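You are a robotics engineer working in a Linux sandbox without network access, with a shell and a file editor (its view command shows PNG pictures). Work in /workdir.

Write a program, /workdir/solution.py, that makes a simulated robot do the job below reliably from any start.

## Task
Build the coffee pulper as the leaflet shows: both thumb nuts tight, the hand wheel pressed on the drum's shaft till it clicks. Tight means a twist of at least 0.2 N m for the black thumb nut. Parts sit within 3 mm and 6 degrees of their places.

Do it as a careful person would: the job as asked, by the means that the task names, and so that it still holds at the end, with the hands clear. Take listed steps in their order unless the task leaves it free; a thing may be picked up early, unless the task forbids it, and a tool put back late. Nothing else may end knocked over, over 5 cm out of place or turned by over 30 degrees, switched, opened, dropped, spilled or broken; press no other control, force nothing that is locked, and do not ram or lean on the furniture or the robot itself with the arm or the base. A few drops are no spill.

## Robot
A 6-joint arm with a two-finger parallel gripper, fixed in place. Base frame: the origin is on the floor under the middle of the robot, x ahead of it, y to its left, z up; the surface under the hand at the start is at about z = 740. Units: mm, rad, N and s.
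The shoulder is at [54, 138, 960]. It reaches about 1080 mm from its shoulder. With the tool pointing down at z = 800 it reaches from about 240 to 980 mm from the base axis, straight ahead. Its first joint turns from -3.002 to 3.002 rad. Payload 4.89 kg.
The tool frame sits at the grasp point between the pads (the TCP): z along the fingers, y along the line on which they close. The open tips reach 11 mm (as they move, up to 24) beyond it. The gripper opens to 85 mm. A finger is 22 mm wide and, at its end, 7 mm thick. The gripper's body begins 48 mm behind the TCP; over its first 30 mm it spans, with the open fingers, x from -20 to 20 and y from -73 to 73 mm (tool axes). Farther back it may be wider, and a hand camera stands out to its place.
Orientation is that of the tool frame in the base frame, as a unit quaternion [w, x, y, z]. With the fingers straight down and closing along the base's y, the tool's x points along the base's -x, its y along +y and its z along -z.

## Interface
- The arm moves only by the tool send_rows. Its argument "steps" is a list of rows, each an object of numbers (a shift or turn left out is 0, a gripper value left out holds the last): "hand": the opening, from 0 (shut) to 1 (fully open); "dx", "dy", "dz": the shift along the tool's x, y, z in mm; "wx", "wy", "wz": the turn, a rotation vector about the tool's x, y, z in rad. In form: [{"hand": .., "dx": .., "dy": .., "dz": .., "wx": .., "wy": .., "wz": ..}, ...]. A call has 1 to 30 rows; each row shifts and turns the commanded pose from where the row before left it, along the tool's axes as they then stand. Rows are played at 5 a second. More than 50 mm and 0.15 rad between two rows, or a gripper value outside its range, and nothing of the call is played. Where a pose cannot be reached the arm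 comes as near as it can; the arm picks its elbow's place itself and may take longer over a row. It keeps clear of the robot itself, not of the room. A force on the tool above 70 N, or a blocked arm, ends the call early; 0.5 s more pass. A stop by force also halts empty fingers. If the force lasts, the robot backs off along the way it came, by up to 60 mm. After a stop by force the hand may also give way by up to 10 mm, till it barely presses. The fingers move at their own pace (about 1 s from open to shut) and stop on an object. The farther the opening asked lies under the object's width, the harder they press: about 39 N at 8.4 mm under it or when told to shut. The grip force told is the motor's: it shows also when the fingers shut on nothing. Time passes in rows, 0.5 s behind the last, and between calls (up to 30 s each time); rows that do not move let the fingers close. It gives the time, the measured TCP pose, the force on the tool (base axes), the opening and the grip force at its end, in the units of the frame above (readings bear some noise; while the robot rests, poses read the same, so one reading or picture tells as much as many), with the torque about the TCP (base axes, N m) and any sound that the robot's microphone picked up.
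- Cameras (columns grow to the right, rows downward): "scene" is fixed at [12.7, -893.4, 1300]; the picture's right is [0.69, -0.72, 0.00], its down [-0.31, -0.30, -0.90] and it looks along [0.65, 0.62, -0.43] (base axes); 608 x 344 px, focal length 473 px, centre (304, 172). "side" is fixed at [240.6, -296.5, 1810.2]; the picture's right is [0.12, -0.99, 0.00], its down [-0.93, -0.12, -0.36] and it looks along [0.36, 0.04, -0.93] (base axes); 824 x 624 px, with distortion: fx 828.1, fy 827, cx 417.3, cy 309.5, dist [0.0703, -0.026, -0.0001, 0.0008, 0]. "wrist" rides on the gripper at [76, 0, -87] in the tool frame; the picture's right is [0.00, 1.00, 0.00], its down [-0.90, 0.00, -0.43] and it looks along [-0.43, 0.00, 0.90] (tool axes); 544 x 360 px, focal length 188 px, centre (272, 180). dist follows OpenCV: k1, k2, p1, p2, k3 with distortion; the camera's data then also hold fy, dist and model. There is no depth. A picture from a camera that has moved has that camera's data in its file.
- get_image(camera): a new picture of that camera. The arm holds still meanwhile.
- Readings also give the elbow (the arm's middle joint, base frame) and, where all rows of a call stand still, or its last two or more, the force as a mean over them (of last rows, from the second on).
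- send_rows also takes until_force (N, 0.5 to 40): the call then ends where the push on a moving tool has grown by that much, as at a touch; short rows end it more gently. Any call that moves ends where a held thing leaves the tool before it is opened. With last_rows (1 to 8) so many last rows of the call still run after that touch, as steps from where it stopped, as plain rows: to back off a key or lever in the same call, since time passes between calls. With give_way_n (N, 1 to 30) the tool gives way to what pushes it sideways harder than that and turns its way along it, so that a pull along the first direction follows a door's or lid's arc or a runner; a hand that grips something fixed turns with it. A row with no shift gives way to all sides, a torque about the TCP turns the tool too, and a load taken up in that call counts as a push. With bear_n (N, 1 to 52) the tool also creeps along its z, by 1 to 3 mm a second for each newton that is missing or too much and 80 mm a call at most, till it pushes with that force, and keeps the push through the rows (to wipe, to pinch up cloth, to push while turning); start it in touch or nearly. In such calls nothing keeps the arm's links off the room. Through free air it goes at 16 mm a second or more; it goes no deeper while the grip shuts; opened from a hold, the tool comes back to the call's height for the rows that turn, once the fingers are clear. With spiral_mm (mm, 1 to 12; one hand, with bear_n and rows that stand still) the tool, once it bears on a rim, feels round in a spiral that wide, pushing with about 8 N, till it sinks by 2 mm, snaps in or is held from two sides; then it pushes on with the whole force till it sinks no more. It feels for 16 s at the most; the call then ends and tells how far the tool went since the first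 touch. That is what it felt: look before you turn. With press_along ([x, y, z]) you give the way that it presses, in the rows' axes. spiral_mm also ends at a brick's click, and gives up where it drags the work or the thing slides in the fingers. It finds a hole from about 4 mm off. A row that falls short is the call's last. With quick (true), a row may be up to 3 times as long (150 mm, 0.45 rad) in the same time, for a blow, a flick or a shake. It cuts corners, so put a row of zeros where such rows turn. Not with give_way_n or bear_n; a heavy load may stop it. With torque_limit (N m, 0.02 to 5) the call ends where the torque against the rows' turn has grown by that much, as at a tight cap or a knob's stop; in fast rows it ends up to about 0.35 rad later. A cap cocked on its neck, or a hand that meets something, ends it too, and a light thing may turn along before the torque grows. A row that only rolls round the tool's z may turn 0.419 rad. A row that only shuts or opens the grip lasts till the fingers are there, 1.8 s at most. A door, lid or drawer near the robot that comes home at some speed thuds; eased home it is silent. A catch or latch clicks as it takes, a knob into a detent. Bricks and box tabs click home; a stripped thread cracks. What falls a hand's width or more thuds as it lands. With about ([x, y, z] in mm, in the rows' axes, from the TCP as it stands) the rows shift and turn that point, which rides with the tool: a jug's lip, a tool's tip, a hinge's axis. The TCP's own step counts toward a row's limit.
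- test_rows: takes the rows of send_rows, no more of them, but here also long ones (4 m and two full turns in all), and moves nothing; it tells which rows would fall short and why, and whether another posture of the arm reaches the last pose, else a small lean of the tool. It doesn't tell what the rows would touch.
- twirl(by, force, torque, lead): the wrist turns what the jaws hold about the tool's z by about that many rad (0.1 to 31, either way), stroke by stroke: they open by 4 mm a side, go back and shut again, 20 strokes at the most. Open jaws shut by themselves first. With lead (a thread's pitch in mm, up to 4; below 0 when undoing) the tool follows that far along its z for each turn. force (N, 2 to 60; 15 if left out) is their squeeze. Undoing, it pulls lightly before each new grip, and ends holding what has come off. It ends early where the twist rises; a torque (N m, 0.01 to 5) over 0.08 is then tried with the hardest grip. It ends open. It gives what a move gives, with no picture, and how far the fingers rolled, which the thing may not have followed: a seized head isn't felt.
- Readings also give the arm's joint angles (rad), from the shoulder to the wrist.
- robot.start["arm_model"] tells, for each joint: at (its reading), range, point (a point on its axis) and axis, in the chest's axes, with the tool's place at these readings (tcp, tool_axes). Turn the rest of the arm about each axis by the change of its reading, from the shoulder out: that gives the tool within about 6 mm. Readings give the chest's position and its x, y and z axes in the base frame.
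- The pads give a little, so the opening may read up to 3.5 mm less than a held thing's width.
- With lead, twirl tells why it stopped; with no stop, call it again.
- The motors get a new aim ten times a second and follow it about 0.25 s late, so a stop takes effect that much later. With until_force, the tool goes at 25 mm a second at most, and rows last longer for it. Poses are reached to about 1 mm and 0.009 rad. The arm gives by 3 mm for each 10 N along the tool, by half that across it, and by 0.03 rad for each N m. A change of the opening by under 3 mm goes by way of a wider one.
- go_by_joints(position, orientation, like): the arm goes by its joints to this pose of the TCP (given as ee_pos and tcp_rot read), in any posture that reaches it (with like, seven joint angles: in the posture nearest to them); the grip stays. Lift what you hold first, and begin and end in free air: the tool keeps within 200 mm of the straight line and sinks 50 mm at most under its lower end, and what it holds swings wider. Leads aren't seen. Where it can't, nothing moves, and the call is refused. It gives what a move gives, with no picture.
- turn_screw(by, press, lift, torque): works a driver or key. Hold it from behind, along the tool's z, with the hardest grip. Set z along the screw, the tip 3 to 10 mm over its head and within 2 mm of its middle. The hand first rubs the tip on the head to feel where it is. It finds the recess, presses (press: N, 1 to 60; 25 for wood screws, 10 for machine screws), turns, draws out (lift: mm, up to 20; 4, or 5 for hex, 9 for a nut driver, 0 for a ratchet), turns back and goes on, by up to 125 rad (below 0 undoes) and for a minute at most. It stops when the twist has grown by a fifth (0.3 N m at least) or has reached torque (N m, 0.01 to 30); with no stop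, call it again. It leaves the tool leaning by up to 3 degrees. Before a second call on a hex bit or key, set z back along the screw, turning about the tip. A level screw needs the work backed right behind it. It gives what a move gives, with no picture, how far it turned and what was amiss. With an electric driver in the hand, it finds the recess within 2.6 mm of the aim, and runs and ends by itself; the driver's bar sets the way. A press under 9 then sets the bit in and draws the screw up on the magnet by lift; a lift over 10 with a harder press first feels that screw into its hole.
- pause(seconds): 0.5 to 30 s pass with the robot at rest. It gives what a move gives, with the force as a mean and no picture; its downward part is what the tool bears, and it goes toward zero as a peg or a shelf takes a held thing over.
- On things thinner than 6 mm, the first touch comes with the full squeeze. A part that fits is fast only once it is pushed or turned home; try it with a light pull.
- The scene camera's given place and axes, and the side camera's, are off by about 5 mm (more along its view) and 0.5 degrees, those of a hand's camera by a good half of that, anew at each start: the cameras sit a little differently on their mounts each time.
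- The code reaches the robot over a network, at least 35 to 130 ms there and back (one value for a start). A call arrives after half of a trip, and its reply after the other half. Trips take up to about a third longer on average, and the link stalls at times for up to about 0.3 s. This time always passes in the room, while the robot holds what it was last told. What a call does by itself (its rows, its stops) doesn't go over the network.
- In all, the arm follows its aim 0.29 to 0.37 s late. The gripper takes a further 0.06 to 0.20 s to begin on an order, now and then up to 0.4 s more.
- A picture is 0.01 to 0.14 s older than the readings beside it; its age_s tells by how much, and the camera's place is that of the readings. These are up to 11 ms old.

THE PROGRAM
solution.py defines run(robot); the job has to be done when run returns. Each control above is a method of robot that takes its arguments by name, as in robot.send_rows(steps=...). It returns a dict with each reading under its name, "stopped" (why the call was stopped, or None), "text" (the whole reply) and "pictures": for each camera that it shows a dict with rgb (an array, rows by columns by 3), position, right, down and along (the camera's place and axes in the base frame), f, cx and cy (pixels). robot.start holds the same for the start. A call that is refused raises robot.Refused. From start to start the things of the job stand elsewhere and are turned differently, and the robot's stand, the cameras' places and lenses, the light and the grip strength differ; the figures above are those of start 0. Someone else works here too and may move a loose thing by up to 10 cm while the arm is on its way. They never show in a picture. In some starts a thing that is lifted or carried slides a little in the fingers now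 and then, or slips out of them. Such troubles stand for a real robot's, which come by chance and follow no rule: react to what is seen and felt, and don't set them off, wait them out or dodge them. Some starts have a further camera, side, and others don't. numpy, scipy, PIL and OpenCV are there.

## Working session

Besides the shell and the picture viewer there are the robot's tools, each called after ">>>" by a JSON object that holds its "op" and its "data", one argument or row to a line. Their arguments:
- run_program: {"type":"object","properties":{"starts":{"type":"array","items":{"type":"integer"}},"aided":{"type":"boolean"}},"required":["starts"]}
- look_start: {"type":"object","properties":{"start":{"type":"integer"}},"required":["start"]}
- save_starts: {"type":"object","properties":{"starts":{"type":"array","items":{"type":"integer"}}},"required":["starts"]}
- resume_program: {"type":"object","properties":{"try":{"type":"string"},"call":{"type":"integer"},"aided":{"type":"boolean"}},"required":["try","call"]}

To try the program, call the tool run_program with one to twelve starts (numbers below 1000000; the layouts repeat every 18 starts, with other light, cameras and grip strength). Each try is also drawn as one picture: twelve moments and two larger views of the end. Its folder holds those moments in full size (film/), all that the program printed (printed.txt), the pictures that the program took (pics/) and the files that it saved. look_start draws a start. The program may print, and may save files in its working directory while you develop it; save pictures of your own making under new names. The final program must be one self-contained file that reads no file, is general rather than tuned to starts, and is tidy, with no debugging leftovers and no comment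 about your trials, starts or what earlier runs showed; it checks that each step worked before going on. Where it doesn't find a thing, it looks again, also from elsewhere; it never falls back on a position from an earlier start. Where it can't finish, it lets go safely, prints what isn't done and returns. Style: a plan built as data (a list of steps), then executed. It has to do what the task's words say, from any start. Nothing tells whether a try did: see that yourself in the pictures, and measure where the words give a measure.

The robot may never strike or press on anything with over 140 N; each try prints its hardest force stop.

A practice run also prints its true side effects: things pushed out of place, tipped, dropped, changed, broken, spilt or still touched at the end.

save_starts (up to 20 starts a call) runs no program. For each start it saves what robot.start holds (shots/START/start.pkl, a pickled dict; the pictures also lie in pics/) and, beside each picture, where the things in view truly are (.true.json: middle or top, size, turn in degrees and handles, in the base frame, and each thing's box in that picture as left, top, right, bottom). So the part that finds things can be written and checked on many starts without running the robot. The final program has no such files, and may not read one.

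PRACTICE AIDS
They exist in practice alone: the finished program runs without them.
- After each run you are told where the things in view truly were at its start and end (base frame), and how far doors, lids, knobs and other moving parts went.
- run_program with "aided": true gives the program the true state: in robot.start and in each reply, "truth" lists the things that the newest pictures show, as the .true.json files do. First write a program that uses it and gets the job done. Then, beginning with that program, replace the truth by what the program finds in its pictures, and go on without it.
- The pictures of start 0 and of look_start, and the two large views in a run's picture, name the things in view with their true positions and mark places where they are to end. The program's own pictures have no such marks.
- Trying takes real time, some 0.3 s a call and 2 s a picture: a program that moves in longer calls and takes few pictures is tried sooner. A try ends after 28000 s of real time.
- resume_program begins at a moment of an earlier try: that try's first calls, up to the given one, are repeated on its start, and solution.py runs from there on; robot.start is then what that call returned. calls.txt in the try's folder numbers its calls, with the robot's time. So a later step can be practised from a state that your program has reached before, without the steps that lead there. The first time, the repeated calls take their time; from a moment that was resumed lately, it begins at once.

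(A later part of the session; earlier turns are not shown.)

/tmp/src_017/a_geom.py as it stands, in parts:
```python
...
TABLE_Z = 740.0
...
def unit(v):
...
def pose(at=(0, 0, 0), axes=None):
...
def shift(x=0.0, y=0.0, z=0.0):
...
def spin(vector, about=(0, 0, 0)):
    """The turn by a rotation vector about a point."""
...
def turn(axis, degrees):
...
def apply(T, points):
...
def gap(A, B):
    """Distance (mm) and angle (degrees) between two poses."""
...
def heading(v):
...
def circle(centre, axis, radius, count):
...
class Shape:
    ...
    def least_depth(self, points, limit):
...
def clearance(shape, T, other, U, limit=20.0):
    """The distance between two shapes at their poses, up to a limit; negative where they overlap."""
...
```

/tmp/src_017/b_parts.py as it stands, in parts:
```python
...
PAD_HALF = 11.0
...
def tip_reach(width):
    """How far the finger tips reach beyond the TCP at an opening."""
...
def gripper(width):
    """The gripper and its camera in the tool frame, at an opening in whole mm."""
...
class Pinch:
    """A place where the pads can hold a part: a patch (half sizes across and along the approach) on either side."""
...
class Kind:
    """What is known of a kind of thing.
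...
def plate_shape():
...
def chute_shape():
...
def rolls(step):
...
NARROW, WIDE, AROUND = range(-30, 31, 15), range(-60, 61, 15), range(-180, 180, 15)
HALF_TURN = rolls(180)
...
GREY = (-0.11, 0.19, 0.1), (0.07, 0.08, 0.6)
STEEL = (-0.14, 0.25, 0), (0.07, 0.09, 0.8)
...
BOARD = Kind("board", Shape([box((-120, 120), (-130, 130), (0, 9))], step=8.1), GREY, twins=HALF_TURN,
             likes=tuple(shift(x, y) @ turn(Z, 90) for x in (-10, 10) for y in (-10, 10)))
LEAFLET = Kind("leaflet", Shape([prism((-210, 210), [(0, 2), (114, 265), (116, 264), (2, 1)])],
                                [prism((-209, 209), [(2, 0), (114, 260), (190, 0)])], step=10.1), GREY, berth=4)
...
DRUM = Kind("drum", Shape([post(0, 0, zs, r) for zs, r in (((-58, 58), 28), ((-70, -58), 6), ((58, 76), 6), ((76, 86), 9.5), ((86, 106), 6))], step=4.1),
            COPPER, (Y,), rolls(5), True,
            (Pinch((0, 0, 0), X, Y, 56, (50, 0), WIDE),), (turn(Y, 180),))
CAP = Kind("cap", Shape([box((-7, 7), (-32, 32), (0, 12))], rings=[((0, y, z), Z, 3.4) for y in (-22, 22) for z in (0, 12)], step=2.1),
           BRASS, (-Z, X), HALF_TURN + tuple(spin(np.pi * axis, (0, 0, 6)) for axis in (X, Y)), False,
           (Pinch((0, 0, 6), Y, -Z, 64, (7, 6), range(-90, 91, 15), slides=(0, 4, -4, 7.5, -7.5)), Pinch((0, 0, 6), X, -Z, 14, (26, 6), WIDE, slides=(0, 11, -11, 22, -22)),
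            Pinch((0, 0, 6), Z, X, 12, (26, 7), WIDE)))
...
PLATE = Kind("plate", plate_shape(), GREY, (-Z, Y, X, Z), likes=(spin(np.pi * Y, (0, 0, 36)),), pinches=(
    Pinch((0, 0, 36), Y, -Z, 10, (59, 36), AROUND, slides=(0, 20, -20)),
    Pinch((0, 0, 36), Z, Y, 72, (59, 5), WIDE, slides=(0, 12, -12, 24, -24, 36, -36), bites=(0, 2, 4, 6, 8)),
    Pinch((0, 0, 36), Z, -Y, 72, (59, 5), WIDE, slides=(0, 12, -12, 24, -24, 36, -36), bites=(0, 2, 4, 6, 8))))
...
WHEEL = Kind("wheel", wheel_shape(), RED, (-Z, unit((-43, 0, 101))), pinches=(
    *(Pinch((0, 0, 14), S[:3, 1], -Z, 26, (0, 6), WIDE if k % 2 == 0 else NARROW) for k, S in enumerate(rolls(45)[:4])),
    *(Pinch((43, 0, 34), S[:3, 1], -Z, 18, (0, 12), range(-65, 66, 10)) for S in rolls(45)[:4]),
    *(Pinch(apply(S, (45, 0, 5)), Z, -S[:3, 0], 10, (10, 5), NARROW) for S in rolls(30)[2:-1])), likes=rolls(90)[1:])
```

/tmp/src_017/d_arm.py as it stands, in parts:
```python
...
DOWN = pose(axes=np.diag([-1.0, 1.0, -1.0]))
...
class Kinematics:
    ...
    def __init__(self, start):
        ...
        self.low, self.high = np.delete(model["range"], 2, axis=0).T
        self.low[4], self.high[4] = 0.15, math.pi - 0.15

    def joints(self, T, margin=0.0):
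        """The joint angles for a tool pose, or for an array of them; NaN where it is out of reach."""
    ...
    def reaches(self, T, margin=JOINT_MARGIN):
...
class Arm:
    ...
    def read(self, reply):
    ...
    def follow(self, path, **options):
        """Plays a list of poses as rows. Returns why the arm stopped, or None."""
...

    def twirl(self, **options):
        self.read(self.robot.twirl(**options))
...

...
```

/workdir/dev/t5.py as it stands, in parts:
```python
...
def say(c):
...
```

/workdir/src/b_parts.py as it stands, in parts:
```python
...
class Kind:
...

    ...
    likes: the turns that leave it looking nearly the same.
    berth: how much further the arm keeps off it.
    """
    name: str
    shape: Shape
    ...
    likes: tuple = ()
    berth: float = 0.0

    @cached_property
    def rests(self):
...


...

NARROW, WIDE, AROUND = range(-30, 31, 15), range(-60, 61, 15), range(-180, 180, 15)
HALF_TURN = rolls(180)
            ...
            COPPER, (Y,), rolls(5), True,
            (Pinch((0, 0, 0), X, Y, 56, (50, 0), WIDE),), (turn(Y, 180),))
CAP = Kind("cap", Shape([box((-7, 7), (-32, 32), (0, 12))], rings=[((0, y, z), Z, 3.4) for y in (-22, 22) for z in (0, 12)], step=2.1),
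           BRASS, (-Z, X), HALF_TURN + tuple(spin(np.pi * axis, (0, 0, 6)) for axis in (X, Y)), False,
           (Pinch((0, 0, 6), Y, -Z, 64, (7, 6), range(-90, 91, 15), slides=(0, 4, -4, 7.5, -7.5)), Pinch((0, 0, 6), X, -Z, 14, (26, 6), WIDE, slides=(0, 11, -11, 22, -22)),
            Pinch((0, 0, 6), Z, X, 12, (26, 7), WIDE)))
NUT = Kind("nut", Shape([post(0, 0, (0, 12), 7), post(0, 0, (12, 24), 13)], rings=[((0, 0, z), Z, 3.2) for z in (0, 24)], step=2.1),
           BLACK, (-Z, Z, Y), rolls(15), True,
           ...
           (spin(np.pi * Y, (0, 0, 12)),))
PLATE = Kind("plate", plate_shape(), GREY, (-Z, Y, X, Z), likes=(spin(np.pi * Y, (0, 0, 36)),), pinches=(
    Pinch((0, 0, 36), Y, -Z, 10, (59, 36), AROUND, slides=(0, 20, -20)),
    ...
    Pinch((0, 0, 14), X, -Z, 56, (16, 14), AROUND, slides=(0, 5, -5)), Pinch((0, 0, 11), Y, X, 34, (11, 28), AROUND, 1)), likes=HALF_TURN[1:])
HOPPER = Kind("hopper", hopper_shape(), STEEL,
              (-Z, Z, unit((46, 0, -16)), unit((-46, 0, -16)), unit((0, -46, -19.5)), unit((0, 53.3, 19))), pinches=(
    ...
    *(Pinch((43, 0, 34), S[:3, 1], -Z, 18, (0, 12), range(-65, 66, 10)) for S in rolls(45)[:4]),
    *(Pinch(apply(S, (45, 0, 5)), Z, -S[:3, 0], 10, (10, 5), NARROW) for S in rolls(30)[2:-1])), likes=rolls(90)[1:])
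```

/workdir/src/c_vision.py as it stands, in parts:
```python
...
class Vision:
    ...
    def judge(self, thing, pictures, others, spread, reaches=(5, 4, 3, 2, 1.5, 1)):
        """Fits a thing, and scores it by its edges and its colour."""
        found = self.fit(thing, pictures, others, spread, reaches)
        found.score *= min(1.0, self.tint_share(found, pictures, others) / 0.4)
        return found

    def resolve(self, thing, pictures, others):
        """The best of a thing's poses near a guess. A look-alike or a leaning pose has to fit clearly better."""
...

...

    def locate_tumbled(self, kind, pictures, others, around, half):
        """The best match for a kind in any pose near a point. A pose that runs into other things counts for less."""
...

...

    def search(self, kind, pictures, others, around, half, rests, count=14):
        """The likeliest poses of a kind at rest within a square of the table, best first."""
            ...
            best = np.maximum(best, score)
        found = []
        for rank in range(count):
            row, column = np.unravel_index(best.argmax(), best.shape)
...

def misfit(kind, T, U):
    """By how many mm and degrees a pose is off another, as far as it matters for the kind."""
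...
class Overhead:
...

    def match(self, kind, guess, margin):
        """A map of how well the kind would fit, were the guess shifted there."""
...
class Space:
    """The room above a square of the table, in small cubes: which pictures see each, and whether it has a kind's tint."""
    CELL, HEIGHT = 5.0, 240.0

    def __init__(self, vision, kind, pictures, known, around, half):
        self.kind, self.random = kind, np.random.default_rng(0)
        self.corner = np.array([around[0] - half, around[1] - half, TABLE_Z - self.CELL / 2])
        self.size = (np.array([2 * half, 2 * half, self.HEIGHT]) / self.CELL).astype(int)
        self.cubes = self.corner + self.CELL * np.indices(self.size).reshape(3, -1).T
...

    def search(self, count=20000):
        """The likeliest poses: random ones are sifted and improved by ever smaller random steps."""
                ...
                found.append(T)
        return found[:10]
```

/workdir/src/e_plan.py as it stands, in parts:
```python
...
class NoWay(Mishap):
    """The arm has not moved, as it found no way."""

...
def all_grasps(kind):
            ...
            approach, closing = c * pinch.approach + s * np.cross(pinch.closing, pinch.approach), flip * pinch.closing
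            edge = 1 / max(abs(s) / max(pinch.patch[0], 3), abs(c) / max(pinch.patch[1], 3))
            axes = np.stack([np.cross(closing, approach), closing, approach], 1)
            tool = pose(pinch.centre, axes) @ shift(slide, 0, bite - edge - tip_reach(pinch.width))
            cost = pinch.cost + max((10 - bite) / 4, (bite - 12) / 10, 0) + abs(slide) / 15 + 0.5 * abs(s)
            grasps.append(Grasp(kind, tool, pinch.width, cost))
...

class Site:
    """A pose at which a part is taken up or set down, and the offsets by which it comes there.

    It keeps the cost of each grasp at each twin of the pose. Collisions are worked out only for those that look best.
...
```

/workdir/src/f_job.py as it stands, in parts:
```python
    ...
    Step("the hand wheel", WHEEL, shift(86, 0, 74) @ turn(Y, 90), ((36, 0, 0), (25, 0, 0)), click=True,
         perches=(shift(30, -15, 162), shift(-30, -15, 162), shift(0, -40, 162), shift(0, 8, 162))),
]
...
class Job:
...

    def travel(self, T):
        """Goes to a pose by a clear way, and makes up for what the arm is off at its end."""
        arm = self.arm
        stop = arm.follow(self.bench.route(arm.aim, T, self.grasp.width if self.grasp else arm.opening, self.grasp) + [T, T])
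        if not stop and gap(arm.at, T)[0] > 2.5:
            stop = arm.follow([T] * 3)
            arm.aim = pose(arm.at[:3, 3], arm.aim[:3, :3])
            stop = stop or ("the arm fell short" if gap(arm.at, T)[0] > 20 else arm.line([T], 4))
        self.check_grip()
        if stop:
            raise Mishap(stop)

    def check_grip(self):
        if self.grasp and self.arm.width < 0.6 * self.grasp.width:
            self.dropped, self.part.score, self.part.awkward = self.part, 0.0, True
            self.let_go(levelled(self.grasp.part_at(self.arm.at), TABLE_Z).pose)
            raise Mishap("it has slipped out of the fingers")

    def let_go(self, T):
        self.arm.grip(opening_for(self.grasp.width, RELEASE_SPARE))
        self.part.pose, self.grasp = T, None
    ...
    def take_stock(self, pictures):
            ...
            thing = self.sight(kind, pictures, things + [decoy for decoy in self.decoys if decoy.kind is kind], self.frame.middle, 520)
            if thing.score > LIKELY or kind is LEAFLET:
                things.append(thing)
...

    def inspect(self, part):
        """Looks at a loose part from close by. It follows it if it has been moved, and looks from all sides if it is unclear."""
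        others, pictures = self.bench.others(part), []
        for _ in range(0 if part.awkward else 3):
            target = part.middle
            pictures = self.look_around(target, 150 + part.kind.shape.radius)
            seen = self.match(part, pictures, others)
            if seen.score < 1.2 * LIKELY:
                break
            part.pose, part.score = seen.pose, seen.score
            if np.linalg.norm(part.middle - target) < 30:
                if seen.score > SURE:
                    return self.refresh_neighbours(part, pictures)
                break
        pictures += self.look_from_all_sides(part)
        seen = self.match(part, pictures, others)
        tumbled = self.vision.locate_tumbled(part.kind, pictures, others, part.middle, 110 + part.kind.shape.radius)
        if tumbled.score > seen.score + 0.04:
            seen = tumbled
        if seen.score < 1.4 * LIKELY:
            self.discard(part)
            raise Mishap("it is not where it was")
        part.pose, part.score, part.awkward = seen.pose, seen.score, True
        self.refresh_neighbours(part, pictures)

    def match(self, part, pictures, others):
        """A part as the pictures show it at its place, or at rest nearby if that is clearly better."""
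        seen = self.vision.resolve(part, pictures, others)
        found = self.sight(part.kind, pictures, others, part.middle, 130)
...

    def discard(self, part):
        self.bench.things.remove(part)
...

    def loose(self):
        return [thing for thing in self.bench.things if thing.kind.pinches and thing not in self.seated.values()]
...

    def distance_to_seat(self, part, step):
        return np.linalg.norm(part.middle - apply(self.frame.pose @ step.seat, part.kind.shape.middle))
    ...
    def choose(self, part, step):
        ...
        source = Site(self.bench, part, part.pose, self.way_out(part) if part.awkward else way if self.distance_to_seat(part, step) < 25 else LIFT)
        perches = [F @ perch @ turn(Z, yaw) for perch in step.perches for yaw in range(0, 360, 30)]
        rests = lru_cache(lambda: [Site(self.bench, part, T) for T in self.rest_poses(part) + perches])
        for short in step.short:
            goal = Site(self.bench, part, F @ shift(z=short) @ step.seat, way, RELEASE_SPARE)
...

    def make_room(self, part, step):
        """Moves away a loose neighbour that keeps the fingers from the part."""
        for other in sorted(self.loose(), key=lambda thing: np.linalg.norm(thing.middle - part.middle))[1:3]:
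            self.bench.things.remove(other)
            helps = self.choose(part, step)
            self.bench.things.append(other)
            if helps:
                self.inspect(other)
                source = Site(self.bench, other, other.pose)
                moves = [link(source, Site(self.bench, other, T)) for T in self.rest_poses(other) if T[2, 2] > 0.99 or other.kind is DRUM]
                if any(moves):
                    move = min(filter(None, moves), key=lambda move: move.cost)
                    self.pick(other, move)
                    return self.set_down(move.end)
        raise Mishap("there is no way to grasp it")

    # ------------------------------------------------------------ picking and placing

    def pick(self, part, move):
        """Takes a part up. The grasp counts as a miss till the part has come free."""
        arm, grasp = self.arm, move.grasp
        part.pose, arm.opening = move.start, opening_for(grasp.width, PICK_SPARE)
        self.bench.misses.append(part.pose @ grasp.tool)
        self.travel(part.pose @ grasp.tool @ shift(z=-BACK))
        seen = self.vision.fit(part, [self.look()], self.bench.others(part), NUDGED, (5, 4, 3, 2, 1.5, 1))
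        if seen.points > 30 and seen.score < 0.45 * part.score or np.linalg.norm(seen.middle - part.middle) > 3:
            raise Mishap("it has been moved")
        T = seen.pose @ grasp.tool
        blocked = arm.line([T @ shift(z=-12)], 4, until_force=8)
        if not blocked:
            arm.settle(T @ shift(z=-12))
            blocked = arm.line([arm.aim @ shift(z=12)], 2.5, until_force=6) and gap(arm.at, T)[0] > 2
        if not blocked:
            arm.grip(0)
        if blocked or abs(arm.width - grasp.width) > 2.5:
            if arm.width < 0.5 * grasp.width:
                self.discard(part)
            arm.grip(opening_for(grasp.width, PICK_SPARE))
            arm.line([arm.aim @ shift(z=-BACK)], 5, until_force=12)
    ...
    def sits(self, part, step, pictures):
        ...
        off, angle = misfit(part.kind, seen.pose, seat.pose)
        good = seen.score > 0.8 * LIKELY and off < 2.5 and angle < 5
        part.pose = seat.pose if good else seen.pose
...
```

```bash
cd /workdir && cp -r src /tmp/src_019 && cat > /tmp/e5.py <<'EOF'
exec(open('/workdir/dev/ed.py').read())
edit('e_plan.py',
('''            edge = 1 / max(abs(s)''','''            cost = pinch.cost'''),
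'''            # Where the pads' middle line enters and leaves the patch.
            ends = np.sort([(np.array([-1, 1]) * max(half, 3) - start) / (rate or 1e-9)
                            for half, start, rate in zip(pinch.patch, (slide * c, -slide * s), (s, c))])
            enters, leaves = ends[:, 0].max(), ends[:, 1].min()
            if leaves - enters < 5:
                continue
            side = c * np.cross(pinch.closing, pinch.approach) - s * pinch.approach
            axes = np.stack([np.cross(closing, approach), closing, approach], 1)
            tool = pose(pinch.centre + slide * side, axes) @ shift(z=enters + bite - tip_reach(pinch.width))
''',
'''    """The arm has not moved, as it found no way."""''','''    """The arm cannot get to where it should go."""''')
edit('d_arm.py','''        self.low[4], self.high[4] = 0.15, math.pi - 0.15
''','''        self.low[4], self.high[4], self.high[2] = 0.15, math.pi - 0.15, min(self.high[2], 2.6)
''')
edit('b_parts.py',
'''    berth: how much further the arm keeps off it.
''','''    berth: how much further the arm keeps off it.
    least: the score that close pictures have to reach; the plainer the shape, the more.
''',
'''    berth: float = 0.0
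''','''    berth: float = 0.0
    least: float = 0.32
''',
'(Pinch((0, 0, 0), X, Y, 56, (50, 0), WIDE),)','(Pinch((0, 0, 0), X, Y, 56, (50, 0), HALF, slides=(0, 32, -32)),)',
'NARROW, WIDE, AROUND = range(-30, 31, 15), range(-60, 61, 15), range(-180, 180, 15)',
'NARROW, WIDE, HALF, AROUND = range(-30, 31, 15), range(-60, 61, 15), range(-90, 91, 15), range(-180, 180, 15)',
('''           (Pinch((0, 0, 6), Y, -Z, 64''','''NUT = Kind'''),
'''           (Pinch((0, 0, 6), Y, -Z, 64, (7.6, 6), HALF, slides=(0, 4, -4, 7.5, -7.5)),
            Pinch((0, 0, 6), X, -Z, 14, (26, 6), WIDE, slides=(0, 11, -11, 22, -22)),
            Pinch((0, 0, 6), Z, X, 12, (26, 7), WIDE, slides=(0, 20, -20))), least=0.41)
''',
('''PLATE = Kind''','''HOPPER = Kind'''),
'''PLATE = Kind("plate", plate_shape(), GREY, (-Z, Y, X, Z), likes=(spin(np.pi * Y, (0, 0, 36)),), least=0.47, pinches=(
    Pinch((0, 0, 36), Y, -Z, 10, (59, 36), AROUND, slides=(0, 20, -20)),
    *(Pinch((0, 0, 36), Z, face, 72, (59, 5), WIDE, slides=(0, 12, -12, 24, -24, 36, -36), bites=(5.5, 8, 12)) for face in (Y, -Y))))
CHUTE = Kind("chute", chute_shape(), STEEL, (-Z, Y, X, -X, unit((0, -19.4, 34))), likes=HALF_TURN[1:], least=0.42, pinches=(
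    Pinch((0, 0, 14), X, -Z, 56, (16, 14), AROUND, slides=(0, 5, -5)), Pinch((0, 0, 11), Y, X, 34, (11, 28), AROUND, 1)))
''',
'''    *(Pinch(apply(S, (45, 0, 5)), Z''','''    *(Pinch(apply(S, (44.4, 0, 5)), S[:3, 0], Z, 11, (0, 5), NARROW, 2, bites=(9, 12)) for S in rolls(45)[1::2]),
    *(Pinch(apply(S, (45, 0, 5)), Z''')
edit('c_vision.py',
'''        """Fits a thing, and scores it by its edges and its colour."""
        found = self.fit(thing, pictures, others, spread, reaches)
        found.score *= min(1.0, self.tint_share(found, pictures, others) / 0.4)
''','''        """Fits a thing, and scores it by its edges and its colour. A part that runs into other things scores less."""
        found = self.fit(thing, pictures, others, spread, reaches)
        found.score *= min(1.0, self.tint_share(found, pictures, others) / 0.4)
        if thing.kind.pinches:
            skin = apply(found.pose, thing.kind.shape.skin)
            rooms = [other.kind.shape.least_depth(apply(inv(other.pose), skin), 0) for other in others if other.kind is not BOARD]
            found.score -= 0.04 * max(0, -3 - min([skin[:, 2].min() - TABLE_Z, *rooms]))
''',
('''    def locate_tumbled''','''    def search(self, kind, pictures'''),
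'''    def locate_tumbled(self, part, pictures, others):
        """The best match for a part in any pose near its guessed one."""
        def judged(T):
            return self.judge(Thing(part.kind, T), pictures, others, FREE)

        fits = [judged(T) for T in Space(self, part, pictures, others).search()]
        for guess in sorted(fits, key=lambda t: -t.score)[:3]:
            fits += [judged(guess.pose @ like) for like in (np.eye(4), *part.kind.likes)]
        best = max(fits, key=lambda t: t.score)
        fits += [judged(best.pose @ pose(step * axis)) for axis in np.eye(3) for step in (-12, -5, 5, 12)]
        return max(fits, key=lambda t: t.score)

''',
'''    """The room above a square of the table, in small cubes: which pictures see each, and whether it has a kind's tint."""''',
'''    """The room round a part's guessed place, in small cubes: which pictures see each, and whether it has the part's tint."""''',
'''    def __init__(self, vision, kind, pictures, known, around, half):
        self.kind, self.random = kind, np.random.default_rng(0)
        self.corner = np.array([around[0] - half, around[1] - half, TABLE_Z - self.CELL / 2])
''','''    def __init__(self, vision, part, pictures, known):
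        kind, half = part.kind, 110 + part.kind.shape.radius
        self.part, self.kind, self.random = part, kind, np.random.default_rng(0)
        self.corner = np.array([*part.middle[:2] - half, TABLE_Z - self.CELL / 2])
''',
('''    def search(self, count=20000)''','''        found = []
        for T in (pose(p'''),
'''    def draw(self, count, near):
        """Random turns and places of the middle where there is the tint: any, or ones near the guess."""
        shape, random = self.kind.shape, self.random
        odds = (self.tint ** 3 + 0.01) * np.exp(-0.5 * np.square((self.cubes - self.part.middle)[:, :2] / (35 if near else 90)).sum(1))
        R = Rotation.random(count, random).as_matrix()
        if near:
            R = Rotation.from_rotvec(random.normal(0, 0.4, (count, 3))).as_matrix() @ self.part.pose[:3, :3]
        places = random.choice(self.cubes, count, p=odds / odds.sum())
        return R, places - (R @ (random.choice(shape.core, count) - shape.middle)[..., None])[..., 0]

    def climb(self, R, at):
        """Sifts poses, and improves them by ever smaller random steps. Returns the best that differ."""
        shape, random = self.kind.shape, self.random
        for keep, blur, step in ((400, 5, 0.25), (300, 5, 0.2), (250, 4, 0.15), (200, 4, 0.15), (150, 3, 0.1), (100, 3, 0.1), (80, 2, 0.06), (60, 2, 0.04)):
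            best = np.argsort(-self.score(R, at, blur))[:keep]
            steps = step * random.normal(size=(keep, 12, 6)) * random.uniform(size=(keep, 12, 1)) * (np.arange(12) > 0)[:, None]
            R = Rotation.from_rotvec(steps[..., :3].reshape(-1, 3) * 1.5).as_matrix() @ np.repeat(R[best], 12, 0)
            at = (at[best, None] + steps[..., 3:] * shape.radius * 0.6).reshape(-1, 3)
            scores = self.score(R, at, blur).reshape(keep, 12)
            best = (12 * np.arange(keep) + scores.argmax(1))[np.argsort(-scores.max(1))]
            R, at = R[best], at[best]
''',
'''        return found[:10]
''','''        return found[:8]

    def search(self):
        return self.climb(*self.draw(20000, False)) + self.climb(*self.draw(8000, True))
''')
edit('f_job.py',
'''            stop = stop or ("the arm fell short" if gap(arm.at, T)[0] > 20 else arm.line([T], 4))
        self.check_grip()
        if stop:
            raise Mishap(stop)
''','''            stop = stop or gap(arm.at, T)[0] < 20 and arm.line([T], 4)
        self.check_grip()
        if stop or gap(arm.at, T)[0] > 20:
            arm.rebase()
            raise Mishap(stop) if stop else NoWay("the arm fell short")
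''',
('''    def inspect(self, part):''','''    def match(self'''),
'''    def inspect(self, part):
        """Looks at a loose part from close by, and from all sides if that leaves doubt. Forgets it if it is not there."""
        others, pictures = self.bench.others(part), []
        with contextlib.suppress(NoWay):
            for _ in range(0 if part.awkward else 3):
                target = part.middle
                pictures = self.look_around(target, 150 + part.kind.shape.radius)
                seen = self.match(part, pictures, others)
                if seen.score < 1.2 * LIKELY:
                    break
                part.pose, part.score = seen.pose, seen.score
                if np.linalg.norm(part.middle - target) < 30:
                    if seen.score > part.kind.least + 0.09:
                        return self.refresh_neighbours(part, pictures)
                    break
        pictures += self.look_from_all_sides(part)
        seen = Thing(part.kind, part.pose)
        if len(pictures) > 2:
            seen, tumbled = self.match(part, pictures, others), self.vision.locate_tumbled(part, pictures, others)
            seen = tumbled if tumbled.score > seen.score + 0.04 else seen
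        if seen.score < part.kind.least * (0.85 if np.linalg.norm(seen.middle - self.frame.middle) < 120 else 1):
            self.bench.things.remove(part)
            self.decoys.append(part)
            raise Mishap("it is not where it was")
        part.pose, part.score, part.awkward = seen.pose, seen.score, True
        self.refresh_neighbours(part, pictures)

''',
('''    def discard(self''','''    def loose(self'''),'',
'''            if arm.width < 0.5 * grasp.width:
                self.discard(part)
''','',
'''            if thing.score > LIKELY or kind is LEAFLET:''','''            if thing.score > 0.8 * kind.least or kind is LEAFLET:''',
'''        perches = [F @ perch @ turn(Z, yaw) for perch in step.perches for yaw in range(0, 360, 30)]
        rests = lru_cache(lambda: [Site(self.bench, part, T) for T in self.rest_poses(part) + perches])
''','''        rests = lru_cache(lambda: [Site(self.bench, part, T) for T in self.rest_poses(part) + self.perch_poses(part, step)])
''',
'''    def distance_to_seat(self''','''    def perch_poses(self, part, step):
        poses = [self.frame.pose @ perch @ turn(Z, yaw) for perch in step.perches for yaw in range(0, 360, 30)]
        return [T for T in poses if all(clearance(part.kind.shape, shift(z=3) @ T, other.kind.shape, other.pose) > 2
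                                        for other in self.seated.values())]

    def distance_to_seat(self''',
'''shift(0, -40, 162), shift(0, 8, 162))),''','''shift(0, -40, 162), shift(0, 8, 162),
                  *(shift(x, y, 172) @ turn(X, 180) for x in (-15, 15) for y in (-40, 9.5)))),''',
'good = seen.score > 0.8 * LIKELY and','good = seen.score > 1.1 * LIKELY and')
edit('d_arm.py','''    def twirl(self''','''    def rebase(self):
        """Makes the measured pose the commanded one, after a move that has not ended where it should."""
        self.aim = self.at

    def twirl(self''')
EOF
python /tmp/e5.py; grep -n "rebase" src/*.py
```

```text
src/d_arm.py:116:    def rebase(self):
src/f_job.py:75:            arm.rebase()
```

```bash
cd /workdir && cat > /tmp/e6.py <<'EOF'
exec(open('/workdir/dev/ed.py').read())
edit('d_arm.py',('''    def rebase(self''','''    def twirl(self'''),'')
edit('f_job.py',('''    def travel(self''','''    def check_grip'''),
'''    def travel(self, T):
        """Goes to a pose by a clear way, and makes up for what the arm is off at its end. It returns if it falls short."""
        arm, origin = self.arm, self.arm.aim
        rows = self.bench.route(origin, T, self.grasp.width if self.grasp else arm.opening, self.grasp)
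        stop = arm.follow(rows + [T, T])
        if not stop and gap(arm.at, T)[0] > 2.5:
            stop = arm.follow([T] * 3)
            short = not stop and gap(arm.at, T)[0] > 20
            if short:
                arm.follow(rows[::-1] + [origin] * 3)
            arm.aim = pose(arm.at[:3, 3], arm.aim[:3, :3])
            if short:
                self.check_grip()
                raise NoWay("the arm fell short")
            stop = stop or arm.line([T], 4)
        self.check_grip()
        if stop:
            raise Mishap(stop)

''')
EOF
python /tmp/e6.py
cat > /tmp/x.py <<'EOF'
exec(open('/workdir/dev/t5.py').read())
j=job('019_start12',434,12); d=rec('019_start12',434); v,p,things,g=setup(d); j.grasp=g
for dz in (27,30,33):
  A=shift(z=dz)@d['at']; j.arm.at=A
  for side in (1,-1):
    B=j.bench.viewpoint(j.frame.middle,18,g,220,0.7*side); rows=j.bench.route(A,B,18,g); print(side,j.near_side(j.frame.middle),len(rows),r(B[:3,3],0),r(j.arm.kin.joints(B),2))
def tum(run,last,kind,st,step,count=7):
    j=job(run,last,st); pics=[setup(rec(run,n))[1] for n in range(last-count+1,last+1)]
    w=min((t for t in j.loose() if t.kind is kind),key=lambda t:np.linalg.norm(t.middle-j.arm.at[:3,3])); o=j.bench.others(w)
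    tr=min((t for n in range(last-3,last+1) for t in rec(run,n)['truth'] if t['name'].split()[-1]==kind.name),key=lambda t:np.linalg.norm(t['centre']-w.middle))
    t0=time.time(); m=j.match(w,pics,o); f=j.vision.locate_tumbled(w,pics,o); t1=time.time()
    print(run,last,kind.name,f'match {m.score:.2f}',r(m.middle-tr['centre'],0),f'tumbled {f.score:.2f}',r(f.middle-tr['centre'],0),f'{t1-t0:.0f}s',end=' ')
    w.pose=(f if f.score>m.score+0.04 else m).pose; w.awkward=True
    c=j.choose(w,PLAN[step]); print(f'{time.time()-t1:.0f}s',end=' '); say(c); sys.stdout.flush()
    while c and not c[1]:
        w.pose=c[0].end; w.awkward=False; t1=time.time(); c=j.choose(w,PLAN[step]); print(f'      {time.time()-t1:.0f}s',end=' '); say(c); sys.stdout.flush()
cases=[('019_start9',44,DRUM,9,0),('019_start12',196,PLATE,12,5),('019_start3',225,PLATE,3,5),('019_start14',540,WHEEL,14,8),('019_start14',115,CAP,14,2),('019_start14',300,PLATE,14,5)]
for c in cases[int(sys.argv[1])::2]: tum(*c)
EOF
OMP_NUM_THREADS=1 timeout 500 python /tmp/x.py 0 > o1.txt 2>&1 & OMP_NUM_THREADS=1 timeout 500 python /tmp/x.py 1 | tail -n +7; wait; cat o1.txt
```

```text
019_start12 196 plate match 0.57 [-0.0, 0.0, 0.0] tumbled 0.59 [-0.0, 0.0, 1.0] 17s 3s None
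019_start14 540 wheel match 0.52 [1.0, 0.0, 1.0] tumbled 0.52 [1.0, 0.0, 1.0] 24s 8s None
019_start14 300 plate match 0.62 [0.0, 1.0, 1.0] tumbled 0.62 [0.0, 1.0, 1.0] 25s 4s cost 2.4 w72 g0.4 lean 51>30 False [387.9, -430.7, 799.0] [-1.0, 0.0, 0.0]
      0s cost 4.4 w10 g1.2 lean 60>30 True [602.8, -135.4, 772.0] [0.0, 0.0, 1.0]
1 -1 20 [249.0, 583.0, 932.0] [1.04, 0.36, 1.69, 2.06, 1.57, 0.03]
-1 -1 18 [509.0, 417.0, 932.0] [0.53, 0.36, 1.69, 2.06, 1.57, -0.47]
1 -1 20 [249.0, 583.0, 932.0] [1.04, 0.36, 1.69, 2.06, 1.57, 0.03]
-1 -1 18 [509.0, 417.0, 932.0] [0.53, 0.36, 1.69, 2.06, 1.57, -0.47]
1 -1 20 [249.0, 583.0, 932.0] [1.04, 0.36, 1.69, 2.06, 1.57, 0.03]
-1 -1 18 [509.0, 417.0, 932.0] [0.53, 0.36, 1.69, 2.06, 1.57, -0.47]
019_start9 44 drum match 0.32 [-1.0, 0.0, -0.0] tumbled 0.37 [-1.0, 0.0, -0.0] 15s 27s cost 4.3 w56 g2.7 lean 28>45 False [408.9, -184.6, 767.5] [0.0, -1.0, 0.0]
      3s cost 1.7 w56 g0.0 lean 5>55 True [685.2, -265.3, 814.0] [-0.8, -0.6, 0.0]
019_start3 225 plate match 0.40 [-154.0, 50.0, -92.0] tumbled 0.69 [1.0, -0.0, 1.0] 24s 1s cost 1.3 w10 g0.2 lean 31>0 True [295.5, 623.0, 772.0] [-0.0, 0.0, 1.0]
019_start14 115 cap match 0.50 [-1.0, 2.0, 0.0] tumbled 0.49 [-1.0, 2.0, 1.0] 14s 11s None
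```

```bash
cd /workdir && cat > /tmp/x.py <<'EOF'
exec(open('/workdir/dev/t5.py').read())
run='019_start14'; j=job(run,115,14); pics=[setup(rec(run,n))[1] for n in range(109,116)]
w=min((t for t in j.loose() if t.kind is CAP),key=lambda t:np.linalg.norm(t.middle-j.arm.at[:3,3])); o=j.bench.others(w)
m=j.match(w,pics,o); print(r(m.pose[:3],2),m.score)
print([(t['centre'],t['yaw'],t['tilt']) for t in rec(run,113)['truth'] if 'cap' in t['name']])
for z in (740,): 
    for k in (0,90):
        l=j.vision.judge(levelled(Thing(CAP,m.pose@spin(np.radians(k)*Y,(0,0,6))),z),pics,o,LEVEL); print(r(l.middle),l.score,r(l.pose[2,:3],2))
ims=[]
for p in pics:
    u,v=p.project(apply(inv(p.camera@j.vision.mount),m.middle)).astype(int); ims.append(cv2.resize(p.rgb[max(v-35,0):v+35,u-35:u+35],(210,210),interpolation=cv2.INTER_CUBIC))
cv2.imwrite('o.png',np.hstack(ims)[...,::-1])
w.pose=m.pose; w.awkward=True; print(r(j.way_out(w)),[st.name for st in j.seated])
s=Site(j.bench,w,w.pose); mv=link(s,s); print(mv and (mv.grasp.width,mv.cost))
j=job(run,540,14); w=[t for t in j.loose() if t.kind is WHEEL][0]; print(r(w.pose[:3],2),[st.name for st in j.seated])
s=Site(j.bench,w,w.pose); mv=link(s,s); print(mv and (mv.grasp.width,mv.cost),[g.fits for g in all_grasps(WHEEL) if g.width==11][:20])
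print(len(j.perch_poses(w,PLAN[8])))
EOF
OMP_NUM_THREADS=1 python /tmp/x.py
```

```text
[[0.65, 0.71, 0.26, 489.29], [-0.66, 0.7, -0.28, -235.87], [-0.38, 0.01, 0.92, 740.75]] 0.4968715276651707
[([492.0, -240.0, 746.0], -45.0, 180), ([546.0, -82.0, 826.0], 105.0, 0)]
[492.4, -239.1, 746.0] 0.41704573456158484 [-0.0, 0.0, 1.0]
[492.2, -239.0, 747.0] 0.31938228593528706 [-1.0, 0.0, -0.0]
[[0.0, 0.0, 40.0]] ['the drum', 'the right bearing cap']
None
[[0.87, -0.32, 0.38, 456.69], [-0.25, -0.94, -0.23, 40.45], [0.43, 0.11, -0.9, 772.47]] ['the drum', 'the right bearing cap', 'the right thumb nut', 'the left thumb nut', 'the bean chute', 'the hopper']
None [False, False, False, False, False, False, False, False, True, True, True, True, False, False, False, False, False, False, False, False]
66
```

View /workdir/o.png

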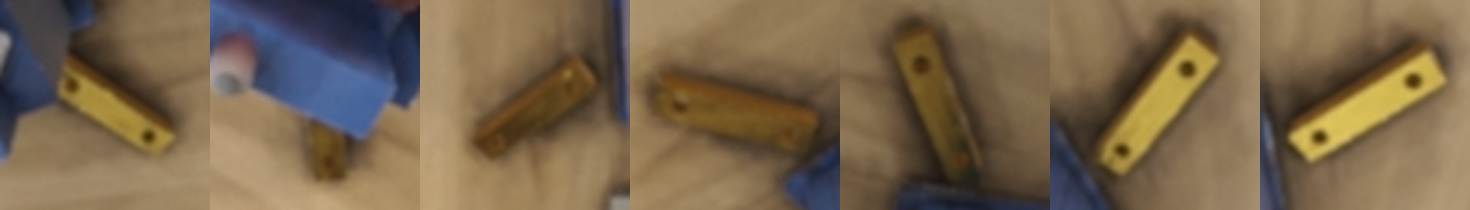

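```bash
cd /workdir && cat > /tmp/e7.py <<'EOF'
exec(open('/workdir/dev/ed.py').read())
edit('d_arm.py','self.low[4], self.high[4], self.high[2] = 0.15, math.pi - 0.15, min(self.high[2], 2.6)','self.low[4], self.high[4] = 0.15, math.pi - 0.15')
edit('c_vision.py',
('''        """Fits a thing, and scores it by its edges and its colour.''','''    def resolve('''),
'''        """Fits a thing, and scores it by its edges, its colour, and whether it could lie so."""
        found = self.fit(thing, pictures, others, spread, reaches)
        found.score *= min(1.0, self.tint_share(found, pictures, others) / 0.4)
        found.score -= oddness(found, others) if thing.kind.pinches else 0
        return found

''',
'''def misfit(''','''def oddness(part, others):
    """What speaks against a pose: that the part runs into things, or leans on nothing."""
    skin = apply(part.pose, part.kind.shape.skin)
    rooms = {other: other.kind.shape.least_depth(apply(inv(other.pose), skin), 5) for other in others}
    overlap = -min([skin[:, 2].min() - TABLE_Z, *(room for other, room in rooms.items() if other.kind is not BOARD)])
    unpropped = min(rooms.values(), default=5) >= 5 and gap(part.pose, levelled(part, TABLE_Z).pose)[1] > 10
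    return 0.04 * max(overlap - 3, 0) + 0.08 * unpropped


def misfit(''')
edit('f_job.py',
('''    def make_room(self''','''    # ------------------------------------------------------------ picking'''),
'''    def make_room(self, part, step):
        """Moves away a loose neighbour that keeps the fingers from the part, or else pushes the part into the open."""
        for other in sorted(self.loose(), key=lambda thing: np.linalg.norm(thing.middle - part.middle))[1:3]:
            if np.linalg.norm(other.middle - part.middle) > 250:
                break
            self.bench.things.remove(other)
            helps = self.choose(part, step)
            self.bench.things.append(other)
            if helps:
                self.inspect(other)
                source = Site(self.bench, other, other.pose)
                moves = [link(source, Site(self.bench, other, T)) for T in self.rest_poses(other) if T[2, 2] > 0.99 or other.kind is DRUM]
                if any(moves):
                    move = min(filter(None, moves), key=lambda move: move.cost)
                    self.pick(other, move)
                    return self.set_down(move.end)
        self.nudge(part)

    def nudge(self, part):
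        """Pushes a part along with the shut fingers."""
        arm, push = self.arm, self.bench.best_push(part, self.bare)
        if not push:
            raise Mishap("there is no way to grasp it")
        start, offset = push
        arm.opening = 0
        self.travel(start @ shift(z=-BACK))
        if not arm.line([start], 3, until_force=6):
            arm.settle(start)
            arm.line([pose(offset) @ arm.aim], 3, until_force=12)
            part.pose = pose(arm.at[:3, 3] - start[:3, 3]) @ part.pose
        arm.line([pose(-5 * unit(offset)) @ arm.aim, pose(-5 * unit(offset)) @ arm.aim @ shift(z=-BACK)], 5, until_force=12)
        part.score, part.awkward = 0.0, True
        self.inspect(part)

''')
edit('e_plan.py','''

class Site:''','''
    def best_push(self, part, bare):
        """The pose of the shut hand and the level offset by which it best pushes a part into the open, or None."""
        shape, others, pushes = part.kind.shape, self.others(part), []
        skin, body = apply(part.pose, shape.skin), apply(part.pose, shape.core).mean(0)

        def part_room(offset):
            return min(clearance(shape, pose(offset) @ part.pose, other.kind.shape, other.pose, 60) for other in others)

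        now = part_room(0 * Z)
        for way in unit([sign * axis * (1, 1, 0) for axis in [*part.pose[:3, :3].T, *circle(0, Z, 1, 12)[0][:6]] for sign in (1, -1) if abs(axis[2]) < 0.7]):
            rooms = [part_room(far * way) for far in range(10, 121, 10)]
            for count in range(3, len(rooms) + 1):
                end = body + 10 * count * way
                if min(rooms[:count]) > min(now, 0) - 1 and np.linalg.norm((bare - end)[:, :2], axis=1).min(initial=np.inf) < 80:
                    pushes.append((min(rooms[count - 1], 40) - 1.5 * count, way, 10 * count))
        for _, way, far in sorted(pushes, key=lambda push: -push[0])[:40]:
            touched = skin[np.abs((skin - body) @ np.cross(Z, way)) < PAD_HALF]
            behind = ((touched - body) @ way).min()
            for lean, side, flip, lift in itertools.product((0, 20), (0, 25, -25, 45, -45), (0, 180), (2.5, 5, 12)):
                axes = turn(Z, heading(way)) @ turn(Y, -lean) @ turn(X, side) @ DOWN @ turn(Z, 90 + flip) @ shift(z=-tip_reach(0))
                low = apply(axes, gripper(0).corners)[:, 2].min()
                start = pose((*(body + (behind - 13) * way)[:2], skin[:, 2].min() + lift - low)) @ axes
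                rows = [pose(share * (far + 5) * way) @ start for share in np.linspace(0, 1, 8)]
                if (lift < np.ptp(touched[:, 2]) / 2 + 1 and self.kin.reaches(np.array(rows))
                        and all(self.room(start @ shift(z=-back), 0, self.things) > 1.5 for back in (0, BACK / 2, BACK))
                        and all(self.room(T, 0, others) > 1.5 for T in rows)):
                    return start, (far + 5) * way
        return None


class Site:''')
EOF
python /tmp/e7.py
cat > /tmp/x.py <<'EOF'
exec(open('/workdir/dev/t5.py').read())
def tum(run,last,kind,st,step,count=7):
    j=job(run,last,st); pics=[setup(rec(run,n))[1] for n in range(last-count+1,last+1)]
    w=min((t for t in j.loose() if t.kind is kind),key=lambda t:np.linalg.norm(t.middle-j.arm.at[:3,3])); o=j.bench.others(w)
    tr=min((t for n in range(last-3,last+1) for t in rec(run,n)['truth'] if t['name'].split()[-1]==kind.name),key=lambda t:np.linalg.norm(t['centre']-w.middle))
    t0=time.time(); m=j.match(w,pics,o); f=j.vision.locate_tumbled(w,pics,o); t1=time.time()
    print(run,last,kind.name,f'match {m.score:.2f}',r(m.middle-tr['centre'],0),f'tumbled {f.score:.2f}',r(f.middle-tr['centre'],0),f'{t1-t0:.0f}s',end=' ')
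    w.pose=(f if f.score>m.score+0.04 else m).pose; w.awkward=True
    t1=time.time(); P=j.bench.best_push(w,j.bare); print('\n   push',P and (r(apply(P[0],(0,0,tip_reach(0)))-w.middle),r(P[0][:3,2],2),r(P[1])),f'{time.time()-t1:.0f}s')
    c=j.choose(w,PLAN[step]); print(f'{time.time()-t1:.0f}s',end=' '); say(c); sys.stdout.flush()
    if not c and P: w.pose=pose(P[1]*(1-5/np.linalg.norm(P[1])))@w.pose; c=j.choose(w,PLAN[step]); say(c)
    while c and not c[1]:
        w.pose=c[0].end; w.awkward=False; t1=time.time(); c=j.choose(w,PLAN[step]); print(f'      {time.time()-t1:.0f}s',end=' '); say(c); sys.stdout.flush()
cases=[('019_start12',196,PLATE,12,5),('019_start14',540,WHEEL,14,8),('019_start14',115,CAP,14,2),('019_start12',115,CAP,12,2)]
for c in cases[int(sys.argv[1])::2]: tum(*c)
EOF
OMP_NUM_THREADS=1 timeout 500 python /tmp/x.py 0 > o1.txt 2>&1 & OMP_NUM_THREADS=1 timeout 500 python /tmp/x.py 1; wait; cat o1.txt
```

```text
019_start14 540 wheel match 0.52 [1.0, 0.0, 1.0] tumbled 0.52 [1.0, 0.0, 1.0] 23s 
   push ([40.7, -39.3, 7.9], [-0.3, -0.3, -0.91], [-46.0, 46.0, 0.0]) 0s
5s cost 4.5 w11 g2.0 lean 28>0 False [559.0, -162.5, 912.0] [0.0, -0.0, -1.0]
      0s cost 7.7 w10 g1.0 lean 90>60 True [542.7, -62.4, 814.0] [-1.0, 0.0, 0.0]
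019_start12 115 cap match 0.66 [-1.0, -0.0, 1.0] tumbled 0.66 [-1.0, -0.0, 1.0] 15s 
   push None 1s
3s cost 5.2 w64 g1.5 lean 54>30 True [414.4, 489.0, 820.0] [0.0, 0.0, 1.0]
019_start12 196 plate match 0.57 [-0.0, 0.0, 0.0] tumbled 0.59 [-0.0, 0.0, 1.0] 17s 
   push ([80.3, 17.3, 2.1], [0.11, -0.41, -0.91], [-82.1, -22.0, 0.0]) 0s
3s None
cost 6.2 w72 g1.3 lean 15>75 False [80.2, 559.5, 799.0] [-1.0, 0.0, 0.0]
      0s cost 4.1 w10 g1.2 lean 60>30 True [338.0, 474.5, 772.0] [0.0, 0.0, 1.0]
019_start14 115 cap match 0.44 [1.0, 1.0, 0.0] tumbled 0.41 [-1.0, 2.0, 1.0] 14s 
   push ([24.6, -8.6, 1.1], [0.11, 0.41, -0.91], [-53.1, 14.2, 0.0]) 0s
13s cost 3.3 w14 g1.1 lean 15>15 False [411.8, 229.0, 740.0] [0.0, 0.0, 1.0]
      1s cost 2.8 w64 g1.5 lean 0>0 True [581.2, -210.3, 820.0] [0.0, 0.0, 1.0]
```

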